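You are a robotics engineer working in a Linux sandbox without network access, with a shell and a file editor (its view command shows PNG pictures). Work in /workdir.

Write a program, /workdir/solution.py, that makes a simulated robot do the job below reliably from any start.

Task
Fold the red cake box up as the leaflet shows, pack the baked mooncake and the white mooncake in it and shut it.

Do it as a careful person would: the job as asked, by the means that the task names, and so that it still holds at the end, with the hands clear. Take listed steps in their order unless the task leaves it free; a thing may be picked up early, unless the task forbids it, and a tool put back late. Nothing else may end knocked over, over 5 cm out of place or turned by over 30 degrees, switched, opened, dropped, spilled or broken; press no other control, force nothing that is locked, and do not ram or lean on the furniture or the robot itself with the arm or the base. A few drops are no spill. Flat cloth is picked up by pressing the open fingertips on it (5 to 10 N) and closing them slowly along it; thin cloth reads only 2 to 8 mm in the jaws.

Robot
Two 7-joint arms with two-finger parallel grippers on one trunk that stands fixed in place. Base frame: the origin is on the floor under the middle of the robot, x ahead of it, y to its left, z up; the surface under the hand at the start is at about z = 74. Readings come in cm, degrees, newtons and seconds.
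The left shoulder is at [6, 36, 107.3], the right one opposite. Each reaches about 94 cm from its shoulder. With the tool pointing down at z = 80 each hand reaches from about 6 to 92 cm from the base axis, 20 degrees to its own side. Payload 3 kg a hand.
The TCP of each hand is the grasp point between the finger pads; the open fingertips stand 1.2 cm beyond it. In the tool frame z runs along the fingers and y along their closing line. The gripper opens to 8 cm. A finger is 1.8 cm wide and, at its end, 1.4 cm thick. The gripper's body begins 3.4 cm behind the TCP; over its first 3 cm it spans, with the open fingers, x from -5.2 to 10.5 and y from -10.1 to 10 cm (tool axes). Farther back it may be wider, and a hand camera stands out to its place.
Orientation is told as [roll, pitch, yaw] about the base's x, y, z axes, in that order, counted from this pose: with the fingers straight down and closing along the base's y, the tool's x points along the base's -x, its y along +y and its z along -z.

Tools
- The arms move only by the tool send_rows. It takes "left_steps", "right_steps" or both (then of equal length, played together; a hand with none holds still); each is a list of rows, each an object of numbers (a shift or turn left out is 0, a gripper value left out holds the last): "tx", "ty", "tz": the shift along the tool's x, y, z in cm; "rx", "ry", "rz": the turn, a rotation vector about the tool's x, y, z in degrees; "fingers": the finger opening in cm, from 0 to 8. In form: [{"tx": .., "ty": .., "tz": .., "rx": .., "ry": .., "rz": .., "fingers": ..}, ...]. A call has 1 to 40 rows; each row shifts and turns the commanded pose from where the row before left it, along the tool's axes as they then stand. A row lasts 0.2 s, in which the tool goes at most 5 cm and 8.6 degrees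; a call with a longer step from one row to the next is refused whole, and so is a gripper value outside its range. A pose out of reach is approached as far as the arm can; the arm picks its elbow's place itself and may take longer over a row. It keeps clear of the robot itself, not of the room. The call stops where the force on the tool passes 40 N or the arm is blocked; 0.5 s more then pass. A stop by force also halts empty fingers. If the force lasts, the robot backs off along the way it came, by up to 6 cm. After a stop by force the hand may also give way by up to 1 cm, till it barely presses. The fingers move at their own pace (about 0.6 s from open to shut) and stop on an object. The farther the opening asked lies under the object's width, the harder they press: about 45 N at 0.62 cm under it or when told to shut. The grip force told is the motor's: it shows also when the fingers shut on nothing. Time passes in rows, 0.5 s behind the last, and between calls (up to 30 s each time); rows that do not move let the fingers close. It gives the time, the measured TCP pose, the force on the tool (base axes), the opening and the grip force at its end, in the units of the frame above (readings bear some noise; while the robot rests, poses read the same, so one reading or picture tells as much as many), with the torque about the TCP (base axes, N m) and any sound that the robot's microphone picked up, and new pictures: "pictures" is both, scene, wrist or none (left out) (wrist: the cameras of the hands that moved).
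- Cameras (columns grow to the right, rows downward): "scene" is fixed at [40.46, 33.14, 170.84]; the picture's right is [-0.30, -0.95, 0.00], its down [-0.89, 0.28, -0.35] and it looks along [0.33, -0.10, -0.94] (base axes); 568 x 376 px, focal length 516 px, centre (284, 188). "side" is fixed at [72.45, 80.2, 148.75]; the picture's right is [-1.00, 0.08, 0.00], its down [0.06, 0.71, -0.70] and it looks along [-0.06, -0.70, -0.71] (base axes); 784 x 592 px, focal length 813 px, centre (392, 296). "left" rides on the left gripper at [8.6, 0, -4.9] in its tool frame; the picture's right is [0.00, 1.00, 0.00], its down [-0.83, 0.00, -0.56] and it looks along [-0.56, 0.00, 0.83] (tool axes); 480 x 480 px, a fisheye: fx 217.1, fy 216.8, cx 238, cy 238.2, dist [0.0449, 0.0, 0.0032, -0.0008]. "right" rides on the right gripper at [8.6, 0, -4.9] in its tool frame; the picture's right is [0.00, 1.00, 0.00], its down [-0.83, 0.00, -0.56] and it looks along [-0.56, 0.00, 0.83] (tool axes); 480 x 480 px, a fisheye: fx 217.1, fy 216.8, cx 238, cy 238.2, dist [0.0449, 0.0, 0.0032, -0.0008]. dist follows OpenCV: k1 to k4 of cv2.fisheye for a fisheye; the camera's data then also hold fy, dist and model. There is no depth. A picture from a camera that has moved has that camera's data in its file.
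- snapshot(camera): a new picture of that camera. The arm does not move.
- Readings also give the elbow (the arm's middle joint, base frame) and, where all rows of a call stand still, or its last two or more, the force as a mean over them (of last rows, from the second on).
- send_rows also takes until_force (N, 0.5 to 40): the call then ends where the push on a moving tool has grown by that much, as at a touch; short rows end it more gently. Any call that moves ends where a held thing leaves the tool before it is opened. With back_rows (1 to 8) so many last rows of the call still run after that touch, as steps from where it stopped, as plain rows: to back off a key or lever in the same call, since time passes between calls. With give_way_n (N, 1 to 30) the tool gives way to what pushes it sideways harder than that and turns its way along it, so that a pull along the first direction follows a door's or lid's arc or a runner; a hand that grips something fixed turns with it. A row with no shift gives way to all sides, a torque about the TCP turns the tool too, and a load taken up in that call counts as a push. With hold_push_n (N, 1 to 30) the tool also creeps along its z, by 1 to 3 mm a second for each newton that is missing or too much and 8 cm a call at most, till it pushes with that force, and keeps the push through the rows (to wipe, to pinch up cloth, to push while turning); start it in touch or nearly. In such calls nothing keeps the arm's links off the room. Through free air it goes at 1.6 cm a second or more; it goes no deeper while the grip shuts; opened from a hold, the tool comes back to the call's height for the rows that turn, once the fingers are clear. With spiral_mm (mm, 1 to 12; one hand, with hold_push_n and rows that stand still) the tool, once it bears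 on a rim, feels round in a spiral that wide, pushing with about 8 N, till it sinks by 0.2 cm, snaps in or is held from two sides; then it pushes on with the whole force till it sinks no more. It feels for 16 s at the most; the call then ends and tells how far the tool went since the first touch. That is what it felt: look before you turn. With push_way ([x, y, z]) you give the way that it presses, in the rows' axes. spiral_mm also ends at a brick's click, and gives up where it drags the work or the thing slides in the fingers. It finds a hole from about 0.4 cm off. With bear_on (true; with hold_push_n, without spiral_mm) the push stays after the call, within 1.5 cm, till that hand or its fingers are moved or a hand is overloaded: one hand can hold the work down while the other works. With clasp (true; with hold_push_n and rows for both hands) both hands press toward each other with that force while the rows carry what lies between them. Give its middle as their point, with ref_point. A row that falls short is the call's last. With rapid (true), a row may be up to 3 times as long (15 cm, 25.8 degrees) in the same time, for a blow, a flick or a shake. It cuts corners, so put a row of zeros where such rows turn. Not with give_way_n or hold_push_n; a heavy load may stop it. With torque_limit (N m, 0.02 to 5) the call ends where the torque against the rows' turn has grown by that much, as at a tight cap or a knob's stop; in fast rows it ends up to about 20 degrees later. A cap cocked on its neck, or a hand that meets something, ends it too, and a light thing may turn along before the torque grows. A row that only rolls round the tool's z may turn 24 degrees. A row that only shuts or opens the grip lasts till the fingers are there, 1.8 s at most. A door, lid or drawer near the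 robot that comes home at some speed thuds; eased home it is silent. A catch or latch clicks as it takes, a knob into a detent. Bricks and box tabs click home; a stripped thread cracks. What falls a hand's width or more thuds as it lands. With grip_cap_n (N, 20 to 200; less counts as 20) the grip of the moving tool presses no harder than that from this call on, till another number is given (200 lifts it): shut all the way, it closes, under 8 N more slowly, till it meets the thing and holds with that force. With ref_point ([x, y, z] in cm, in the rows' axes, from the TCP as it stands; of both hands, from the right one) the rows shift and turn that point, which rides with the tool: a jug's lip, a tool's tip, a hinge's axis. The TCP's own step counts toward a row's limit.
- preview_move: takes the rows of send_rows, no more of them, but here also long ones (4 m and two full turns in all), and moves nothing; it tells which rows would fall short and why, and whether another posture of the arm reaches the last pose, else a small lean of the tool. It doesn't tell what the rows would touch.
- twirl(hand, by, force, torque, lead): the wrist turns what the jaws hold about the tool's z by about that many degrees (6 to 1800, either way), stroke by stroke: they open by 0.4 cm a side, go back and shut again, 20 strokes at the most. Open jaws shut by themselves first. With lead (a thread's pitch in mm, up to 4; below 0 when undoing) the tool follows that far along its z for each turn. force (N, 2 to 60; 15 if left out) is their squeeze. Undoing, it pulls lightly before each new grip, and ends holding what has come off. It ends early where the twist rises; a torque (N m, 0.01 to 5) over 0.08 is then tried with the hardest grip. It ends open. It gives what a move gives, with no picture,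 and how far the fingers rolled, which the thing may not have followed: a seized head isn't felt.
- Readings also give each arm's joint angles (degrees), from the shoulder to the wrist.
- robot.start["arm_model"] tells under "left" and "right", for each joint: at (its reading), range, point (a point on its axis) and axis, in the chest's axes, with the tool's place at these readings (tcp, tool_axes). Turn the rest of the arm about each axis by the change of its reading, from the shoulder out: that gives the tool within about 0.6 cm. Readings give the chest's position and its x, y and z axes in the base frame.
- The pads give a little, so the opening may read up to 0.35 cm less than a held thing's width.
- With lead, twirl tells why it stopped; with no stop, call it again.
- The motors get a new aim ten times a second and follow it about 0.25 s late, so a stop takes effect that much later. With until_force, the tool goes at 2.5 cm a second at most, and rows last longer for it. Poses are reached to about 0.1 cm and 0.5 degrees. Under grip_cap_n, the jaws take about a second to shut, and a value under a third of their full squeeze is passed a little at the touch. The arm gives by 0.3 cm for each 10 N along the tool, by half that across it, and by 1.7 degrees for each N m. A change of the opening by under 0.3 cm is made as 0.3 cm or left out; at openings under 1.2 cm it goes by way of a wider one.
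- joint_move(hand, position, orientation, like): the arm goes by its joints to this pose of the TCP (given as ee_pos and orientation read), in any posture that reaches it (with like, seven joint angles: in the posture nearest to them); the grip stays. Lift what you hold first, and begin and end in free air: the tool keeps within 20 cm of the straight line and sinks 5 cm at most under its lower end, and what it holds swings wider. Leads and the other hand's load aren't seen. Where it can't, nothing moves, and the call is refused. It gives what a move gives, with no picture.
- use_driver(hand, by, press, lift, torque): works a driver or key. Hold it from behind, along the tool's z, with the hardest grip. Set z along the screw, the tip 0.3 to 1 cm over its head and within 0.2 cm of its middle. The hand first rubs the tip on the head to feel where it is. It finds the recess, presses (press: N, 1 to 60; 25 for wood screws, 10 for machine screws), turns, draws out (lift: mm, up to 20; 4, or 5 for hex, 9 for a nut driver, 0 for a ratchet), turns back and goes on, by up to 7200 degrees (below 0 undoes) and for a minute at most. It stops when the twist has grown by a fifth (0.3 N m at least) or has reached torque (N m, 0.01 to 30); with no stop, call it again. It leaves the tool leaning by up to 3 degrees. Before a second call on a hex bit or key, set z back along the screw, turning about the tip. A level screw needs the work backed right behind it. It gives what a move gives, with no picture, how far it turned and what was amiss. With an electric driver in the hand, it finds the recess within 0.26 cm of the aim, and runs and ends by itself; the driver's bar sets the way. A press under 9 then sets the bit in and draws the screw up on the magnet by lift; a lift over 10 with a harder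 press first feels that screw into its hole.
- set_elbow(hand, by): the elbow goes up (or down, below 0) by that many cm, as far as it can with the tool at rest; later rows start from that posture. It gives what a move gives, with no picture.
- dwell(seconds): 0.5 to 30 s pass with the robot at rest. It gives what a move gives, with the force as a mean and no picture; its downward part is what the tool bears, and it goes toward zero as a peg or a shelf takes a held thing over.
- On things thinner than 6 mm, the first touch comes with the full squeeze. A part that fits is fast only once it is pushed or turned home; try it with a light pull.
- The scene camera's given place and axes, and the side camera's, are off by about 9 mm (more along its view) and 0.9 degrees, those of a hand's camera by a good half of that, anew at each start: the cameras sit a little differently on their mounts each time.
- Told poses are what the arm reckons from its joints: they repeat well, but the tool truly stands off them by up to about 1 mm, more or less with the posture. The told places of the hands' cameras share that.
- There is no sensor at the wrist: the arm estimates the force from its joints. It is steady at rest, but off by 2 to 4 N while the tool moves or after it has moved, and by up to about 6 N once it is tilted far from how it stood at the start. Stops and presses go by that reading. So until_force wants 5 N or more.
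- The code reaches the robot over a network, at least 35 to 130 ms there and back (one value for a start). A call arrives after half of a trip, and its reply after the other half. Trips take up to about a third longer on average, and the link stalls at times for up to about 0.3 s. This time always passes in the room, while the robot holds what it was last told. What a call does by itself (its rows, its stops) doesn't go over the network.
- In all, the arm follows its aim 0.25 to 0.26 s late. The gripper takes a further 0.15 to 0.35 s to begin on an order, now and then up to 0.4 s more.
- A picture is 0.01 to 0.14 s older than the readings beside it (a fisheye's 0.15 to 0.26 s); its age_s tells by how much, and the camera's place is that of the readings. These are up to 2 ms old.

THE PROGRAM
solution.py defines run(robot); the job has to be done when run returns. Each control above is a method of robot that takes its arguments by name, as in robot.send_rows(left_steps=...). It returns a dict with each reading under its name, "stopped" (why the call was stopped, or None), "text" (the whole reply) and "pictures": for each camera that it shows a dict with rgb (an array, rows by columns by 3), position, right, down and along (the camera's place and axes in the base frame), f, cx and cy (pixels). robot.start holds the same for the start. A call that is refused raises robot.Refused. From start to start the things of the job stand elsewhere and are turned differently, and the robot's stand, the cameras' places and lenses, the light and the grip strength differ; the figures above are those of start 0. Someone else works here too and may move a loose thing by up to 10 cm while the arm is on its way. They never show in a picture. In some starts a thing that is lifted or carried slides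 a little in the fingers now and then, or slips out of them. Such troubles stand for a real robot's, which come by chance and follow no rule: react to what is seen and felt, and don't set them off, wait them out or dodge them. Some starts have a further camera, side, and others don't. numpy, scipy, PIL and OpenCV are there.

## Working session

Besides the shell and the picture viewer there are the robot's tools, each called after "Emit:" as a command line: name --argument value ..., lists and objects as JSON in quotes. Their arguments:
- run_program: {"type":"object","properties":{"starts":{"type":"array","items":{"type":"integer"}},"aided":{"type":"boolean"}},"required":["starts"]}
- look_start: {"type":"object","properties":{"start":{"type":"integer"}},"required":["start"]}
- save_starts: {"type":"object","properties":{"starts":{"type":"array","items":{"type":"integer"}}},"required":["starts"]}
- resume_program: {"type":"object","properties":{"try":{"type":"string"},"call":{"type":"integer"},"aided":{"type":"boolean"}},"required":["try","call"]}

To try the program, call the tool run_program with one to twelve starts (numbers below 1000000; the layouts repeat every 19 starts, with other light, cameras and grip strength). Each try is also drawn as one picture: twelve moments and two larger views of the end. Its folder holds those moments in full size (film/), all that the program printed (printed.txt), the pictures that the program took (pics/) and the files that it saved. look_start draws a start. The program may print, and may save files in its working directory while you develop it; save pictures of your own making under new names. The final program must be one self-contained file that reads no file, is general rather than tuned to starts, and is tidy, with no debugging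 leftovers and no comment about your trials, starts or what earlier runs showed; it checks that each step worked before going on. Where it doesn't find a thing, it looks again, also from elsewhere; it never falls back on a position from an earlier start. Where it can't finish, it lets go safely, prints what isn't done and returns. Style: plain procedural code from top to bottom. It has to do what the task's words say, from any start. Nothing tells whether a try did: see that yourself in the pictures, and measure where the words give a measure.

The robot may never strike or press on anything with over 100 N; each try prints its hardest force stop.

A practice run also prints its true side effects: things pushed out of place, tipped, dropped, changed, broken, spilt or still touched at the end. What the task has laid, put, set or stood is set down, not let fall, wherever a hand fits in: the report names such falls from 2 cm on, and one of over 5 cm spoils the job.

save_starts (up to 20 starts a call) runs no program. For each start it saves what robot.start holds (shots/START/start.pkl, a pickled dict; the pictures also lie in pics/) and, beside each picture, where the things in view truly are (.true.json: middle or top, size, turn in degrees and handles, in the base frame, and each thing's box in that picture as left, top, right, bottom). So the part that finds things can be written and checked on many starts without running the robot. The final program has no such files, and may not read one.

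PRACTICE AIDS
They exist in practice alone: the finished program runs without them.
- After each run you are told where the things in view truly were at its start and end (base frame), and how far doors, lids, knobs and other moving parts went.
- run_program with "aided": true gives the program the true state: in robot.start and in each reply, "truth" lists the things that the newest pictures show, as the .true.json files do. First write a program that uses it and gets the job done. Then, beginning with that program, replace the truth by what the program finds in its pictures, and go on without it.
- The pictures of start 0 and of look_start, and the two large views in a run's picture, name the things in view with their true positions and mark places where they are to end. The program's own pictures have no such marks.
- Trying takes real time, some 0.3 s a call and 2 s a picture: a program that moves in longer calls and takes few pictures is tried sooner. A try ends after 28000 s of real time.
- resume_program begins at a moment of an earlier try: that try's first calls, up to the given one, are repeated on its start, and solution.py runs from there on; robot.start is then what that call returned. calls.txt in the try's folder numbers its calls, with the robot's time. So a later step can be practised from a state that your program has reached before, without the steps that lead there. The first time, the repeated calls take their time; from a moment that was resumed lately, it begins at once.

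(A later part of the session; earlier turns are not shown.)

```bash
cd /workdir; wc -l s/*.py
```

```text
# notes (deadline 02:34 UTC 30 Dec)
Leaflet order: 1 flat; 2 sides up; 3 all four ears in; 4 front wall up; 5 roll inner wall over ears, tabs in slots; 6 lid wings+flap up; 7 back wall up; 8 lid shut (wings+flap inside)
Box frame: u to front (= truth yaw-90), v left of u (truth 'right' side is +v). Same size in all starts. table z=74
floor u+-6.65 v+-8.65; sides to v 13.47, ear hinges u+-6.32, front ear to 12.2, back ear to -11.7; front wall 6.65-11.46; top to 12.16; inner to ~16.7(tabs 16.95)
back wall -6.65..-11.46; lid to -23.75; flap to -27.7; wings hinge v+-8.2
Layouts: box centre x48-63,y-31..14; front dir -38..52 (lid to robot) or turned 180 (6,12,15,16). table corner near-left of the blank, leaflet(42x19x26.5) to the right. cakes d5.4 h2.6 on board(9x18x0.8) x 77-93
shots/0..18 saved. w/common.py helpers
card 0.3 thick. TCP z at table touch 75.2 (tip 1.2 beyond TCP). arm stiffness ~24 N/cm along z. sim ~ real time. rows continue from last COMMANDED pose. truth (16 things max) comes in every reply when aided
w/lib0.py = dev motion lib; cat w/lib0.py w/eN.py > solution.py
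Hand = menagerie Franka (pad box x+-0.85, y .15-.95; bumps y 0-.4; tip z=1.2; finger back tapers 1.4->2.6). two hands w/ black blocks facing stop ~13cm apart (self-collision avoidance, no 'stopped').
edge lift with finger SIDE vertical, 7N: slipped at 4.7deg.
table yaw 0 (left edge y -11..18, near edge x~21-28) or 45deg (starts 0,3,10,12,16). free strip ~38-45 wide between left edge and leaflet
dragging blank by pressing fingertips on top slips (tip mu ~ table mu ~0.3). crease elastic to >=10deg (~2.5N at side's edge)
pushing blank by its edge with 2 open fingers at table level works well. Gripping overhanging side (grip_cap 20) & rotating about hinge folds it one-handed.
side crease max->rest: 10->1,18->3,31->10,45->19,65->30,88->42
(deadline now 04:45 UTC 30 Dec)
110->53, 135->69 (hard stop ~135), pressed 18N:142->77, 28N:145->82, 32N:147->84 (ears bend back -11). no time creep, repeating doesn't add.
two-handed side overfold works (w/e5.py): hold floor 15N at far side lean 15, pusher lean 20, hands' long axis along u
   99 s/a_head.py
  221 s/b_see.py
   50 s/c_find.py
  202 s/d_move.py
  105 s/e_look.py
  132 s/f_place.py
  267 s/g_fold.py
  265 s/h_pack.py
 1341 total
```

```bash
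cd /workdir; cat s/a_head.py s/d_move.py s/e_look.py
```

```text
"""Folds the red cake box as its leaflet shows, packs the two mooncakes and shuts the lid.

Lengths are in cm and angles in degrees. The box's own frame has its origin in the middle of the floor panel,
u toward the front wall and v across. Flat panels get their first lift where they overhang the table's left edge.
"""
import cv2
import numpy as np
from scipy.ndimage import binary_fill_holes
from scipy.optimize import least_squares
from scipy.spatial.transform import Rotation as Rot

Z = np.array([0.0, 0.0, 1.0])
DOWN = np.diag([-1.0, 1.0, -1.0])
HANDS = ('left', 'right')
SIGN = {'left': 1, 'right': -1}
OTHER = {'left': 'right', 'right': 'left'}
SHOULDER = {hand: np.array([6.0, 36.0 * SIGN[hand], 107.3]) for hand in HANDS}
TIP, FINGER_HALF, FINGER_THICK, HAND_LENGTH = 1.2, 0.87, 1.4, 21.0
BODY_CORNER = np.array([-5.1, 0.0, -4.55])
PAD, STIFFNESS = 0.35, 33.0

CARD, FLOOR_U, FLOOR_V, WALL, LID, SKIRT = 0.3, 6.65, 8.65, 4.82, 12.29, 3.95
EAR_U, WING_U, WING_V, FLAP_U = 6.32, -19.0, 8.2, -23.75
CAKES = ('baked', 'white')
CAKE_RADIUS, CAKE_HEIGHT, GRIP_RISE, BOARD = 2.7, 2.6, 0.55, 0.8


def both_sides(half):
    return half + [(a, -b) for a, b in reversed(half)]


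# Each panel: its parent, a point on its crease, the way it points when flat, and its outline on the flat blank.
PANELS = {
    'floor': (None, (0, 0), (1, 0), both_sides([(-6.65, 8.65), (6.65, 8.65)])),
    'front': ('floor', (6.65, 0), (1, 0), both_sides([(6.65, 8.65), (11.46, 8.65)])),
    'top': ('front', (11.46, 0), (1, 0), both_sides([(11.46, 8.3), (12.16, 8.3)])),
    'inner': ('top', (12.16, 0), (1, 0), both_sides([(12.16, 8.3), (16.7, 8.15), (16.7, 6.4), (17.0, 6.4),
                                                     (17.0, 3.2), (16.7, 3.2)])),
    'back': ('floor', (-6.65, 0), (-1, 0), both_sides([(-6.65, 8.5), (-11.46, 8.5)])),
    'lid': ('back', (-11.46, 0), (-1, 0), both_sides([(-11.46, 8.2), (-23.75, 8.2)])),
    'flap': ('lid', (-23.75, 0), (-1, 0), both_sides([(-23.75, 7.7), (-27.73, 6.6)])),
}
for sign in (1, -1):
    for name, parent, crease, way, shape in (
            ('side', 'floor', (0, 8.65), (0, 1), [(-6.32, 8.65), (-6.32, 13.44), (6.32, 13.44), (6.32, 8.65)]),
            ('front ear', ('side', sign), (6.32, 0), (1, 0),
             [(6.32, 8.95), (6.32, 13.25), (10.3, 13.25), (12.28, 12.3), (12.28, 8.95)]),
            ('back ear', ('side', sign), (-6.32, 0), (-1, 0),
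             [(-6.32, 8.95), (-6.32, 13.25), (-10.0, 13.25), (-11.83, 12.4), (-11.83, 8.95)]),
            ('wing', 'lid', (0, 8.2), (0, 1),
             [(-23.15, 8.2), (-21.6, 12.16), (-16.6, 12.16), (-14.6, 11.2), (-13.0, 9.8), (-11.9, 8.2)])):
        mirror = np.array([1, sign])
        PANELS[name, sign] = parent, crease * mirror, way * mirror, shape * mirror

SIDES, WINGS = [('side', 1), ('side', -1)], [('wing', 1), ('wing', -1)]
EARS = [(kind, side) for kind in ('front ear', 'back ear') for side in (1, -1)]
FRONT, BACK = ['front', 'top', 'inner'], ['back', 'lid', 'flap']
CREASES = SIDES + EARS + FRONT + BACK + WINGS
RANGES = {**dict.fromkeys(CREASES, (-40, 185)), 'back': (-15, 91), 'lid': (-25, 96), 'flap': (-25, 125)}

S = {}


class Trouble(Exception):
    pass


def unit(v):
    v = np.asarray(v, float)
    return v / np.linalg.norm(v)


def sin(deg):
    return np.sin(np.radians(deg))


def cos(deg):
    return np.cos(np.radians(deg))


def heading(deg):
    return np.array([cos(deg), sin(deg), 0.0])


def bearing(v):
    return np.degrees(np.arctan2(v[1], v[0]))


def wrap(deg):
    return (deg + 180) % 360 - 180


def rot(axis, deg):
    return Rot.from_rotvec(unit(axis) * np.radians(deg)).as_matrix()


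def sweep(first, last, step):
    """Evenly spaced values after the first, up to the last."""
    return np.linspace(first, last, int(np.ceil(abs(last - first) / step)) + 1)[1:]


# ---------------------------------------------------------------- moving

def measured(hand):
    turn = Rot.from_euler('xyz', S['reply'][hand + '_orientation'], degrees=True).as_matrix()
    return np.array(S['reply'][hand + '_ee_pos'], float), turn @ DOWN


def force(hand):
    return np.array(S['reply'][hand + '_wrist_force'], float)


def jaws(hand):
    return S['reply'][hand + '_grip_width'], S['reply'][hand + '_gripper_force']


def shifted(hand, shift):
    p, R = S['aim'][hand]
    return p + shift, R


def stance(camera, toward=None, lean=0.0):
    """Tool axes of a hand that points down, its camera to one side and its top leaning toward another."""
    x = unit(np.asarray(camera, float) * [1, 1, 0])
    upright = np.column_stack([x, np.cross(-Z, x), -Z])
    return upright if toward is None else rot(np.cross(Z, toward), lean) @ upright


def rows_for(hand, way, step, turn):
    """The rows that lead through these poses, each with the pose that it leaves."""
    p, R = S['aim'][hand]
    rows = []
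    for q, Q, *width in way:
        spin = Rot.from_matrix(R.T @ Q).as_rotvec()
        n = max(1, int(np.ceil(max(np.linalg.norm(q - p) / step, np.degrees(np.linalg.norm(spin)) / turn))))
        shift = (q - p) / n
        for _ in range(n):
            values = *R.T @ shift, *np.degrees(spin / n), *np.clip(width, 0, 8)
            p, R = p + shift, R @ Rot.from_rotvec(spin / n).as_matrix()
            rows.append((dict(zip(('tx', 'ty', 'tz', 'rx', 'ry', 'rz', 'fingers'), map(float, values))), p, R))
    return rows


def attempt(ways, step=4.5, turn=8.3, **options):
    """Runs each hand through its poses (position, axes[, opening]). Gives what ended that early, or None."""
    rows = {hand: rows_for(hand, way, step, turn) for hand, way in ways.items()}
    count = max(map(len, rows.values()))
    for mine in rows.values():
        mine += [({'tx': 0.0}, *mine[-1][1:])] * (count - len(mine))
    for first in range(0, count, 40):
        steps = {hand + '_steps': [row[0] for row in mine[first:first + 40]] for hand, mine in rows.items()}
        S['reply'] = S['robot'].send_rows(**steps, **options)
        S['clicks'] += (S['reply'].get('heard') or '').count('click')
        fault = S['reply']['stopped'] or ('out of reach' in S['reply']['text'] and 'a hand fell short') or None
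        if fault:
            S['aim'].update({hand: measured(hand) for hand in ways})
            return fault
        S['aim'].update({hand: mine[first:first + 40][-1][1:] for hand, mine in rows.items()})
    return None


def move(ways, **options):
    fault = attempt(ways, **options)
    if fault:
        raise Trouble(fault)


def go(hand, way, **options):
    move({hand: way}, **options)


def wrist_turn(hand, p, R):
    """The camera's bearing, how far that is from the middle of the wrist's range, and the tool's lean."""
    lean = Rot.align_vectors([R[:, 2]], [-Z])[0]
    middle = bearing(p - SHOULDER[hand]) + 180 - 45 * SIGN[hand]
    off = wrap(bearing(lean.inv().apply(R[:, 0])) - middle)
    return middle + off, off, lean.as_rotvec()


def stretch(hand, p, R):
    """How far the wrist is from the shoulder."""
    return np.linalg.norm(p - HAND_LENGTH * R[:, 2] - SHOULDER[hand])


def strain(hand, p, R):
    """How hard a pose is for the arm: 0 when easy, about 1 at its limits."""
    return max(abs(stretch(hand, p, R) - 58) / 21, abs(wrist_turn(hand, p, R)[1]) / 150)


def route(hand, q, Q, width, clear):
    """Up, across and down to a height over the table above the pose, with the wrist turning the way that it can."""
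    p, R = S['aim'][hand]
    low = max(q[2], S['table'] + clear)
    a, b = (np.array([*point[:2], max(p[2], low)]) for point in (p, q))
    (first, _, lean0), (last, _, lean1) = wrist_turn(hand, a, R), wrist_turn(hand, b, Q)
    way = [(a + (b - a) * t, t) for t in (0, *sweep(0, 1, 1 / (1 + abs(last - first) / 40 + np.linalg.norm(b - a) / 20)))]
    poses = []
    for point, t in way + [(np.array([*q[:2], low]), 1)]:
        upright = stance(heading(first + (last - first) * t))
        leans = [Rot.from_rotvec((lean0 + (lean1 - lean0) * t) * k / 5).as_matrix() @ upright for k in range(6)]
        poses.append((point, max(leans[::-1], key=lambda turn: min(stretch(hand, point, turn), 33)), width))
    return [poses[0][:2], *poses[1:]]


def twist(hand):
    """How far the upper arm or the forearm is rolled out of the plain posture."""
    return np.abs(S['reply'][hand + '_joint angles'])[[2, 4]].max()


def straighten(hand, p, R):
    """Brings the arm by its joints to a pose in free air, in its plain posture with the elbow up, if it can."""
    like = [-SIGN[hand] * bearing(p - SHOULDER[hand]), 0, 0, 135, 0, 55, SIGN[hand] * wrist_turn(hand, p, R)[1] - 45]
    turn = Rot.from_matrix(R @ DOWN).as_euler('xyz', degrees=True)
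    try:
        S['reply'] = S['robot'].joint_move(hand=hand, position=list(map(float, p)), like=list(map(float, like)),
                                           orientation=list(map(float, turn)))
        S['aim'][hand] = measured(hand)
    except S['robot'].Refused:
        pass


def travel(goals, clear=10.0):
    """Brings hands to their poses (position, axes, opening) over the things, feeling for the last of the way down."""
    high = clear > 25
    if len(goals) > 1 or high:
        attempt({hand: route(hand, *goal, clear)[:1] for hand, goal in goals.items()})
    for hand in sorted(goals, key=lambda h: -np.linalg.norm((goals[h][0] - S['aim'][OTHER[h]][0])[:2])):
        for tries_left in (2, 1, 0):
            if high and (twist(hand) > 75 or tries_left < 2):
                straighten(hand, *goals[hand][:2])
            way = route(hand, *goals[hand], clear)
            fault = attempt({hand: way + way[-1:] * 2})
            if not fault:
                break
            if S['reply']['stopped'] or not tries_left:
                raise Trouble(fault)
            if 'stretched' in S['reply']['text']:
                attempt({hand: [shifted(hand, (way[-1][0][2] - S['aim'][hand][0][2]) * Z)]}, until_force=10)
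        S['aim'][hand] = measured(hand)
        if way[-1][0][2] > goals[hand][0][2] + 0.1 or not np.allclose(way[-1][1], goals[hand][1]):
            go(hand, [goals[hand]], until_force=12)
        if high and twist(hand) > 30:
            straighten(hand, *goals[hand][:2])


def rest_pose(hand):
    """A place high up on the hand's own side, out of the other's way."""
    aside = max(SIGN[hand] * S['box']['y'] + 36, 40)
    return np.array([42, SIGN[hand] * aside, S['table'] + 35]), stance(SIGN[hand] * heading(90)), 8.0


def tip_corners(R, width):
    return np.array([[x * FINGER_HALF, y * (width / 2 + t), TIP]
                     for x in (-1, 1) for y in (-1, 1) for t in (0, FINGER_THICK)]) @ R.T


def tip_at(point, R, width):
    """The pose at which the middle of the fingertips' lowest edge is at the point."""
    corners = tip_corners(R, width)
    return point - corners[corners[:, 2] < corners[:, 2].min() + 0.02].mean(0), R, width


def hold(hand, point, R, width, newtons, clear=10.0):
    """Presses the open fingertips on the card at a point."""
    p = tip_at(point, R, width)[0]
    travel({hand: (p + 0.7 * Z, R, width)}, clear)
    idle = force(hand)[2]
    go(hand, [(p - newtons / STIFFNESS * Z, R)], step=0.4)
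    for _ in range(2):
        missing = newtons - (force(hand)[2] - idle)
        if missing > 2.5:
            go(hand, [shifted(hand, -min(missing, 12) / STIFFNESS * Z)])
    if force(hand)[2] - idle < newtons / 2:
        raise Trouble('the %s hand found no card to hold down' % hand)


def lift(hands, height=7.0):
    move({hand: [shifted(hand, 1.2 * Z)] for hand in hands}, step=0.6)
    move({hand: [shifted(hand, (height - 1.2) * Z)] for hand in hands})


def let_go(hand, width=3.6):
    p, R = measured(hand)
    attempt({hand: [(p, R)] + [(p, R, width)] * 4})
    go(hand, [(p - 4.5 * R[:, 2], R, width)], step=1.5)


def retreat():
    """Opens the jaws where they grip, draws both hands back and up, and rests them."""
    for hand in HANDS:
        p, R = measured(hand)
        width, grip = jaws(hand)
        attempt({hand: [(S['aim'][hand][0], R, min(width + 2.5, 8) if grip > 1 and width > 0.1 else width)] * 4})
        if p[2] < S['table'] + 20:
            back = -3 * R[:, 2] if p[2] > S['table'] + 1 else 3 * S['out']
            attempt({hand: [(p + back, R), (p + back + 6 * Z, R), (p + back + 9 * Z + 6 * SIGN[hand] * S['out'], R)]},
                    step=1.5)
    attempt({hand: route(hand, *rest_pose(hand), 35)[:1] for hand in HANDS})
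    for hand in HANDS:
        straighten(hand, *rest_pose(hand)[:2])
        attempt({hand: route(hand, *rest_pose(hand), 35)})


# ---------------------------------------------------------------- keeping track of the box

def axes():
    return heading(S['box']['yaw']), heading(S['box']['yaw'] + 90)


def at(a, b=0.0, z=0.0):
    u, v = axes()
    return np.array([S['box']['x'], S['box']['y'], S['table']]) + a * u + b * v + z * Z


def side_toward(way):
    return 1 if axes()[1] @ way > 0 else -1


def lid_point(back, lid, distance):
    """The point on the lid's mid-plane that far from its hinge, at these angles of back wall and lid."""
    return at(-FLOOR_U - WALL * cos(back) - distance * cos(back + lid), 0,
              CARD / 2 + WALL * sin(back) + distance * sin(back + lid))


def lid_rise():
    """The angle at which the lid's end stands over the foot of the back wall."""
    end = lid_point(S['box']['back'], S['box']['lid'], LID) - at(-FLOOR_U)
    return bearing([-end @ axes()[0], end[2]])


def picture(camera):
    view = S['robot'].snapshot(camera=camera)['pictures'][camera]
    return {**view, **{key: np.array(view[key]) for key in ('position', 'right', 'down', 'along')}, 'camera': camera}


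def overlook(height=28.0, swing=0.0):
    """Pictures from both hands, held side by side over the box."""
    points = model(S['box'])[1]
    middle = (points.min(0) + points.max(0)) / 2
    middle = np.array([*middle[:2], S['table'] + height]) - max(middle[0] - 54, 0) * S['along']
    travel({hand: (middle + (12 + abs(swing) / 30) * SIGN[hand] * S['out'],
                   stance(rot(Z, swing) @ S['out'] * SIGN[hand]), 8.0) for hand in HANDS}, height)
    return [picture(hand) for hand in HANDS]


def guesses():
    """The box as it should be folded now and, if that differs, as it was last seen to be folded."""
    changed = any(abs(S['box'][name] - angle) > 10 for name, angle in S['folds'].items())
    return [S['box'], {**S['box'], **S['folds']}][:1 + changed]


def search():
    """Finds the box anew: with the scene camera, or else with the hands' cameras from a few places."""
    travel({hand: rest_pose(hand) for hand in HANDS}, 35)
    finds = []
    for camera, y in (('scene', 0), ('left', 20), ('right', -20), ('left', 0)):
        if camera in HANDS:
            travel({camera: (np.array([52, y, S['table'] + 42]), DOWN, 8.0), OTHER[camera]: rest_pose(OTHER[camera])}, 35)
        view = picture(camera)
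        finds += [search_box(view, guess, (55, y)) for guess in guesses()]
        overlap, state = max(finds, key=lambda pair: pair[0])
        if overlap > 0.7:
            break
    if overlap < 0.55:
        raise Trouble('the box is not to be seen')
    S['box'] = state


def look(*creases):
    """Measures where the box stands and how far these creases are folded."""
    for height in (28, 31, 34):
        S['views'] = views = overlook(height)
        fits = []
        for guess in guesses():
            state, share = fit_box(views, rough_fit(views, guess, creases), creases)
            if share > 0.45 and cover(views, state) > 0.7:
                found = {name: state[name] for name in ('x', 'y', 'yaw', *creases)}
                fits.append((share + cover(views, state) - 0.07 * len(fits), {**guess, **found}))
        if fits:
            state = max(fits, key=lambda pair: pair[0])[1]
            moved = np.hypot(state['x'] - S['box']['x'], state['y'] - S['box']['y'])
            S['box'], S['folds'] = state, {name: state[name] for name in CREASES}
            if moved < 4:
                return
        else:
            search()
    raise Trouble('the box does not look as it should')


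def survey():
    """Finds the blank, the table's left edge and the cakes, and how the hands' cameras sit on their mounts."""
    search()
    views = overlook(30, -70) + overlook(24, 70) + overlook()
    S['mounts'] = {}
    S['box'], share = fit_box(views, rough_fit(views[-2:], S['box']), cameras=HANDS, reaches=(2, 1.5, 0.8, 0.4, 0.4))
    edge = table_edge(views, 60, 160)
    if share < 0.5 or edge is None:
        raise Trouble('the pictures of the blank and the table do not agree')
    S['out'], S['edge'] = edge
    S['along'] = np.cross(S['out'], Z)
    travel({hand: rest_pose(hand) for hand in HANDS}, 35)
    scene = picture('scene')
    fit_box([scene, *views], S['box'], cameras=('scene',), reaches=(3, 2, 1.5, 0.8, 0.4))
    for cake in CAKES:
        S['cakes'][cake] = max((spot_cake(view, cake, at(0) + 25 * S['along'], 35) for view in (scene, *views)),
                               key=lambda pair: pair[0])[1]
```

```bash
cd /workdir; cat s/f_place.py s/g_fold.py
```

```text
# ---------------------------------------------------------------- bringing the box to its places

def middle_of(state):
    return np.array([state['x'], state['y'], S['table']])


def placed(middle, yaw):
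    return {**S['box'], 'x': middle[0], 'y': middle[1], 'yaw': yaw}


def room(state):
    """How far the box would be from the nearest cake that is still to be packed."""
    points = model(state)[1][:, :2]
    return min((np.linalg.norm(points - cake[:2], axis=1).min() for cake in S['cakes'].values()), default=99)


def reach(hand, p):
    return np.linalg.norm((p - SHOULDER[hand])[:2])


def station(front, inside, spot=0.0, ahead=0.0, inward=20.0):
    """The box with its front that way and its middle that far inside the edge, the part at u = spot handy for both
    arms. The right hand has to get as far as ahead of that part and inward of the edge."""
    for s in np.arange(80, -20, -0.5):
        work = S['edge'] * S['out'] + s * S['along']
        if (work - 8 * S['out'])[0] < 53 and reach('right', work + ahead * S['along'] - inward * S['out']) < 76:
            goal = placed(work - inside * S['out'] - spot * front, bearing(front))
            if room(goal) > 7.5:
                return goal
    raise Trouble('there is no room to work at the edge of the table')


def passage(goal):
    """The box's states on its way to the goal. It turns near the table's edge and clear of the cakes."""
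    a, b = middle_of(S['box']), middle_of(goal)
    turn = wrap(goal['yaw'] - S['box']['yaw'])
    count = int(abs(turn) / 3 + np.linalg.norm(b - a) / 1.5) + 2
    pivot = (a + b) / 2
    if abs(turn) > 50:
        pivot += 2 * S['out'] + abs((b - a) @ S['along']) / 2 * S['along']
    margin = min(7.5, room(S['box']) - 0.2)
    for back in range(0, 20, 2):
        bends = np.array([a, pivot - back * S['along'], b])
        way = [placed([np.interp(t, [0, 0.5, 1], bends[:, k]) for k in (0, 1)],
                      S['box']['yaw'] + turn * np.interp(t, [0.2, 0.8], [0, 1])) for t in sweep(0, 1, 1 / count)]
        if min(map(room, way)) > margin:
            break
    return way


def riding(pose, way):
    """The poses of a hand that keeps this hold of the box while the box goes through these states."""
    turns = [rot(Z, state['yaw'] - S['box']['yaw']) for state in way]
    return [(middle_of(state) + turn @ (pose[0] - at(0)), turn @ pose[1]) for state, turn in zip(way, turns)]


def easiest(holds, way):
    """Of several holds (hand, point, axes, ...), the one that strains its arm least all the way."""
    return min(holds, key=lambda hold: max(strain(hold[0], *pose) for pose in riding(hold[1:3], [S['box'], *way])))


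def drag(goal):
    """Draws the flat blank over the table under two fingertips on a side panel, where they can turn it best."""
    way, v = passage(goal), axes()[1]
    side = side_toward(-S['out'])
    point = at(0, side * (FLOOR_V + (2.4 if S['box']['side', side] < 17 else -2.5)), CARD)
    hand, _, R = easiest([(h, point, stance(x, -x, 26)) for h in HANDS for x in (v, -v)], way)
    travel({OTHER[hand]: rest_pose(OTHER[hand])}, 28)
    hold(hand, point, R, 8, 14)
    seen = rough_fit([picture('scene')], S['box'])
    if np.linalg.norm(middle_of(seen) - at(0)) > 2:
        S['box'] = seen
    else:
        poses, S['box'] = riding(S['aim'][hand], way), goal
        go(hand, poses, step=0.8, turn=2)
    lift([hand])


def grip_side(hand, side, camera, a=0.0, lean=0.0, press=0.0, upright=91):
    """Takes a side wall from above, sets it upright (or to that angle) and bears down on it.

    Gives the hand's pose as a function of the wall's angle."""
    outward, hinge = side * axes()[1], at(a, side * FLOOR_V, CARD / 2)

    def pose(angle, height=2 - press / STIFFNESS):
        turn = rot(np.cross(Z, outward), 90 - angle)
        R = turn @ stance(camera, camera, lean)
        return hinge + height * turn[:, 2] - TIP * R[:, 2], R

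    angle = np.clip(S['box']['side', side] - 3, 70, upright)
    travel({hand: (*pose(angle, 6), 3.6)})
    go(hand, [pose(angle, 2)], until_force=10)
    go(hand, [(*pose(angle, 2), 0.0)] * 7, grip_cap_n=40)
    if not 0.1 < jaws(hand)[0] < 0.8:
        raise Trouble('the %s hand missed the side wall' % hand)
    go(hand, [pose(upright, 2), pose(upright)], step=0.3, turn=4)
    return pose


def slide(goal):
    """Slides the box by a side wall. Once the lid is up, the hand keeps to the front, clear of lid and cakes."""
    way, u = passage(goal), axes()[0]
    spot, cameras = (3.6, [u]) if lid_rise() > 24 else (0.0, [u, -u])
    holds = [(h, at(spot, side * FLOOR_V, 3), stance(x), side) for h in HANDS for side in (1, -1) for x in cameras]
    hand, _, R, side = easiest(holds, way)
    travel({OTHER[hand]: rest_pose(OTHER[hand])}, 28)
    grip_side(hand, side, R[:, 0], spot)
    poses, S['box'] = riding(S['aim'][hand], way), goal
    go(hand, poses)
    let_go(hand)


def bring(front, inside, spot=0.0, slack=0.9, skew=4.0, **limits):
    """Drags or slides the box till it stands at that station."""
    for _ in range(6):
        goal = station(front, inside, spot, **limits)
        off = middle_of(goal) + spot * front - at(spot)
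        if abs(off @ S['out']) < slack and abs(off @ S['along']) < 2.5 and axes()[0] @ front > cos(skew):
            return
        if min(S['box'][name] for name in SIDES) > 55:
            slide(goal)
        else:
            drag(goal)
        look()
    raise Trouble('the box does not get to its place')


def lengthwise():
    """The way along the table's edge that is nearer to the way the box's front faces."""
    return S['along'] * (1 if axes()[0] @ S['along'] > 0 else -1)


# ---------------------------------------------------------------- folding

def edge_at(point, outward, lean):
    """The pose, leaning outward, at which the inner edge of the fingertips is at the point."""
    R = stance(outward, outward, lean)
    return point - TIP * R[:, 2] + FINGER_HALF * R[:, 0], R


def pusher(hinge, outward, length, angle, lean, grab):
    """The pose at which both fingers bear on the outside of a panel that stands at that angle."""
    radial, normal = outward * cos(angle) + Z * sin(angle), outward * sin(angle) - Z * cos(angle)
    edge = hinge + length * radial + grab * (stance(outward, outward, lean)[:, 2] if angle < 90 - lean else -radial)
    gap = CARD / 2 + (2 * FINGER_HALF * max(0, -sin(angle + lean)) if angle > 90 else 0)
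    return edge_at(edge + gap * normal, outward, lean)


def come_in(hand, pose, offset, width):
    """Comes down beside a pose and then moves in to it."""
    travel({hand: (pose[0] + offset, pose[1], width)})
    go(hand, [pose], step=0.8)


def stand_by(hand):
    """Moves a hand out of the way of the other, which is about to hold the box."""
    p, R = S['aim'][hand]
    go(hand, [(p + 10 * SIGN[hand] * S['out'], R)])


def crease_right(kind, spot, hook, hinge, length, width):
    """Holds the right panel of a pair flat and tips the rest of the box up, which starts that panel's crease."""
    left = side_toward(S['out'])
    outward = left * axes()[1]
    stand_by('left')
    hold('right', at(spot, -left * (hinge + 2.1), CARD), stance(-outward, -outward, 26), width, 20)
    pivot = at(hook, -left * hinge, CARD / 2)

    def arc(angle):
        return pusher(pivot, outward, 2 * hinge + length, angle, 35, 1.8)

    come_in('left', arc(-2), 2.5 * outward, 2.5)
    go('left', [arc(angle) for angle in sweep(-2, 46, 3)])
    attempt({'left': [arc(angle) for angle in (*sweep(46, 64, 3), 64)]})
    go('left', [arc(angle) for angle in sweep(55, 28, 3)], step=1.5)
    go('right', [shifted('right', 1.0 * Z), shifted('right', 4 * Z - 1.5 * outward)], step=0.5)
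    go('left', [arc(angle) for angle in sweep(28, -2, 3)] + [(arc(-2)[0] + 3 * outward, arc(-2)[1])])
    S['box'][kind, -left] = 28
    look((kind, left), (kind, -left))
    if S['box'][kind, -left] < 17:
        raise Trouble('the right %s has not begun to fold' % kind)


def overfold(hand, kind, spot, hinge, length, width, last):
    """Folds the panel on this hand's side far past upright, so that it springs back to about upright."""
    side = side_toward(SIGN[hand] * S['out'])
    outward, now = side * axes()[1], S['box'][kind, side]
    raised, end_grab = hand == 'right' or now > 20, 0.5 if kind == 'wing' else 1.5

    def arc(angle):
        lean = 35 if hand == 'left' else np.interp(angle, [20, 80], [18, 28])
        grab = np.interp(angle, [20, 50, 140, 175], [0.85 if raised else 1.6, 0.34 * length, 0.31 * length, end_grab])
        p, R = pusher(at(spot, side * hinge, CARD / 2), outward, length, angle, lean, grab)
        sunk = S['table'] + 0.3 - p[2] - tip_corners(R, width)[:, 2].min()
        return p + (max(sunk, 0) if raised else 0) * Z, R

    first = max(now - 12, 20) if raised else -2
    come_in(hand, arc(first), (1.5 if raised else 2) * outward, width)
    go(hand, [arc(angle) for angle in sweep(first, 130, 6)], until_force=17)
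    attempt({hand: [arc(angle) for angle in (*sweep(130, last, 4), last)]}, until_force=22)
    go(hand, [arc(angle) for angle in sweep(last - 10, 68, 8)])
    S['box'][kind, side] = 85


def fold_pair(kind, front, spot, hook, hinge, length, width, last, enough):
    """Folds up both sides or both wings, with the box's front facing that way. The left one overhangs the edge."""
    if min(S['box'][kind, side] for side in (1, -1)) >= enough:
        return
    bring(front, hinge + 0.5, spot)
    left = side_toward(S['out'])
    if S['box'][kind, -left] < 17:
        crease_right(kind, spot, hook, hinge, length, width)
        bring(front, hinge + 0.5, spot, slack=length - 2.7, skew=10)
    todo = [hand for hand in HANDS if S['box'][kind, left * SIGN[hand]] < enough]
    stand_by(todo[0])
    for hand in todo:
        holder = OTHER[hand]
        away = left * SIGN[holder] * axes()[1]
        lean = 8 if S['box'][kind, left * SIGN[holder]] > 40 else 21
        hold(holder, at(spot * 0.95, 0, CARD) + (5.6 if kind == 'wing' else 5) * away, stance(away, away, lean), width + 1.5, 26, 8)
        overfold(hand, kind, spot, hinge, length, width, last)
        lift(HANDS)
        if hand != todo[-1]:
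            go(holder, [shifted(holder, 8 * away)])
    look((kind, 1), (kind, -1))
    if min(S['box'][kind, side] for side in (1, -1)) < enough:
        raise Trouble('a %s does not stand up' % kind)


def fold_sides():
    fold_pair('side', lengthwise(), 0.0, -3.5, FLOOR_V, WALL, 6.0, 160, 68)


def ear_peg(end, side, angle, R):
    """Where the shut fingers stand to hold an ear at that angle."""
    u, v = axes()
    radial, normal = end * u * cos(angle) - side * v * sin(angle), end * u * sin(angle) + side * v * cos(angle)
    height = np.interp(angle, [20, 100], [1.7, 3.0])
    radius = np.interp(angle, [10, 60, 90, 150], [5.5, 4.2, 3.8, 3.3])
    thick = np.interp(angle, [20, 90], [1.4, 1.9])
    gap = CARD / 2 + FINGER_HALF * abs(normal @ unit(R[:, 0] * [1, 1, 0])) + thick * abs(normal @ R[:, 1])
    hinge = at(end * EAR_U, side * (FLOOR_V + height / np.tan(np.radians(S['box']['side', side]))), height)
    return hinge + radius * radial + gap * normal - TIP * R[:, 2], R


def ear(end, side):
    return 'front ear' if end > 0 else 'back ear', side


def sweep_ear(hand, end, side, R, first, last):
    travel({hand: (*ear_peg(end, side, first, R), 0.0)}, 8.5)
    go(hand, [ear_peg(end, side, angle, R) for angle in (*sweep(first, last, 10), last, last, *sweep(last, 70, 12))])
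    go(hand, [shifted(hand, 4 * Z)])
    S['box'][ear(end, side)] = 85


def fold_ears():
    """Each hand takes the ears on its side while the other holds the opposite wall. Where the table stands askew to
    the robot, each takes the ears at one end instead, while the other holds down the opposite end."""
    bring(lengthwise(), FLOOR_V + 0.5, slack=2.5)
    (u, v), askew = axes(), S['along'][1] > sin(22)
    for hand in HANDS:
        holder, side, end = OTHER[hand], side_toward(SIGN[hand] * S['out']), SIGN[hand] * round(u @ S['along'])
        ears, away = ([(end, 1), (end, -1)], end * u) if askew else ([(1, side), (-1, side)], side * v)
        ears, R = [pair for pair in ears if S['box'][ear(*pair)] < 50], stance(away, away, 15 if askew else 20)
        if not ears:
            continue
        travel({holder: rest_pose(holder)}, 28)
        travel({hand: (ear_peg(*ears[0], -45, R)[0] + 6 * Z, R, 0.0)}, 8)
        if askew:
            hold(holder, at(-14.8 * end, 0, CARD), stance(away, -away, 22), 8, 20)
        else:
            camera = min((u, -u), key=lambda x: abs(wrist_turn(holder, at(0, -side * FLOOR_V), stance(x))[1]))
            grip_side(holder, -side, camera, press=15, upright=70)
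        for pair in ears:
            sweep_ear(hand, *pair, R, -45, 162)
        let_go(holder, 8 if askew else 3.6)
    look(*SIDES, *EARS)
    if min(S['box'][name] for name in EARS) < 50:
        raise Trouble('an ear is not folded in')


def roller(camera, a, z, tilt, width):
    """The pose, with the jaws across the front wall, at which the inner finger's pad ends at u = a and height z."""
    u = axes()[0]
    R = stance(camera, u, tilt)
    return at(a, 0, z) + 4.6 * camera + width / 2 * (u * cos(tilt) - Z * sin(tilt)) - TIP * R[:, 2], R, width


def roll(held, camera):
    """Lifts the overhanging front wall and bends its inner half over the ears and down. The held side leans till the
    wall has pushed its ear in, and then stands upright as the wall's stop."""
    def path(*poses):
        return [roller(camera, *pose) for pose in poses]

    u = axes()[0]
    stand_by('left')
    side_at = grip_side('right', held, -u, -3.8, 20, 12, 74)
    come_in('left', roller(camera, 17, -2.7, 40, 5.5), 2.5 * u, 5.5)
    go('left', [roller(camera, a, z, 40, 5.5) for a, z in ((16.5, 0), (15.2, 2.6), (13.5, 5), (11, 7))], step=0.7)
    go('right', [side_at(91)], turn=4)
    go('left', path((8.5, 7.9, 40, 5.5), (6.2, 7.9, 40, 5.5), (4.2, 7.7, 40, 5.5), (2.9, 6.7, 38, 5.5)), step=0.6)
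    go('left', path((2.2, 5.6, 32, 5.5)), step=0.2, turn=2)
    let_go('right')
    go('right', [shifted('right', 6 * Z - 8 * u)])
    for _ in range(6):
        if not attempt({'left': path((2, 4, 20, 5.1), (2.5, 2.9, 10, 4.4))}, step=0.25, turn=3, until_force=13):
            break
        go('left', path((2.1, 5.7, 28, 5.4)) * 3, step=0.4)
    else:
        raise Trouble('the inner wall is stuck on an ear')
    for pose in path((3.3, 2, 0, 3.55), (4.2, 1.3, 0, 2.65), (5, 1.1, 0, 1.85)):
        attempt({'left': [pose] * 3}, step=0.3, turn=3, grip_cap_n=200)


def roll_front():
    """Rolls the front wall, pinches its halves together and presses on its top till the tabs click home."""
    bring(S['out'], FLOOR_U + 0.3, slack=0.6, ahead=-FLOOR_V, inward=11)
    far = side_toward(S['along'])
    held = far if reach('right', at(-3.8, far * FLOOR_V)) < 72 else -far
    camera = -held * axes()[1]
    if S['box']['front'] < 80:
        roll(held, camera)
    else:
        travel({'left': roller(camera, 4.8, 1.1, 0, 3)})
    S['box'].update(front=90, top=82, inner=97)
    S['box'].update({(kind, side): 90 for kind in ('side', 'front ear') for side in (1, -1)})
    for _ in range(3):
        attempt({'left': [roller(camera, 5.95, 1.1, 0, 0.75)] * 5}, step=0.3, grip_cap_n=200)
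        if not 0.7 < jaws('left')[0] < 1.35:
            raise Trouble('the inner wall has not come down')
        attempt({'left': [roller(camera, 5.95, 0.1, 0, 0.75)] * 2}, step=0.2)
        if not S['clicks']:
            attempt({'left': [(*S['aim']['left'], 0.35)] * 5})
        attempt({'left': [(*S['aim']['left'], 2)] * 4 + [roller(camera, 5.35, 1.1, 0, 2)]}, step=0.3)
        if S['clicks']:
            break
    let_go('left')
    look('front')
    if not S['clicks'] or S['box']['front'] < 80:
        raise Trouble('the tabs of the front wall are not home')


def fold_wings():
    fold_pair('wing', -S['along'], WING_U, WING_U, WING_V, SKIRT, 2.5, 188, 82)


def fold_flap():
    """Folds the flap up to a right angle only: it has to keep enough spring to hold the lid shut."""
    if S['box']['flap'] >= 33:
        return
    bring(-S['out'], 0.5 - FLAP_U, inward=20)
    u = axes()[0]

    def arc(angle):
        return pusher(at(FLAP_U, 0, CARD / 2), -u, SKIRT, angle, 35, np.interp(angle, [0, 20, 75], [1.7, 1.2, 1.0]))

    stand_by('left')
    hold('right', at(-17.2, 0, CARD), stance(u, u, 24), 7, 25)
    come_in('left', arc(-2), -2 * u, 5)
    go('left', [arc(angle) for angle in (*sweep(-2, 95, 7), 95, *sweep(95, 35, 8))] + [(arc(35)[0] - 2 * u, arc(35)[1])])
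    lift(HANDS)
    S['box']['flap'] = 47
    look('flap')
    if S['box']['flap'] < 33:
        raise Trouble('the flap is not folded up')


def hang_lid(slack, skew):
    """Brings the box to where the back wall and the lid overhang the table's edge, turned toward the robot's left."""
    front = rot(Z, np.clip(90 - bearing(S['out']), -25, 25)) @ -S['out']
    bring(front, FLOOR_U + 1.0, slack=slack, skew=skew, inward=24)


def raise_back():
    """Folds the back ears till they clear the back wall, and swings that wall up by the lid's flap."""
    if lid_rise() >= 24:
        return
    hang_lid(0.6, 4)
    u = axes()[0]

    def arc(back):
        lid = np.clip(back, 0, 12)
        return pusher(lid_point(back, lid, LID), -u, 2.0, back + lid + 50, 48, 0)

    stand_by('left')
    hold('right', at(6.5, 0, WALL + CARD), stance(u, u, 45), 8, 20)
    for side in (1, -1):
        sweep_ear('left', -1, side, stance(-u, -u, 5), 62, 180)
    come_in('left', arc(-2), -3.5 * u, 6)
    go('left', [arc(back) for back in (*sweep(-2, 90, 3.7), 90, *sweep(90, 22, 5))], step=2)
    attempt({'left': [shifted('left', -2 * u), (shifted('left', 4 * Z - 3 * u)[0], stance(-u, -u, 10))]})
    lift(['right'])
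    S['box'].update(back=37, lid=2)
    look('back', 'lid')
    if lid_rise() < 24:
        raise Trouble('the back wall has not come up')
```

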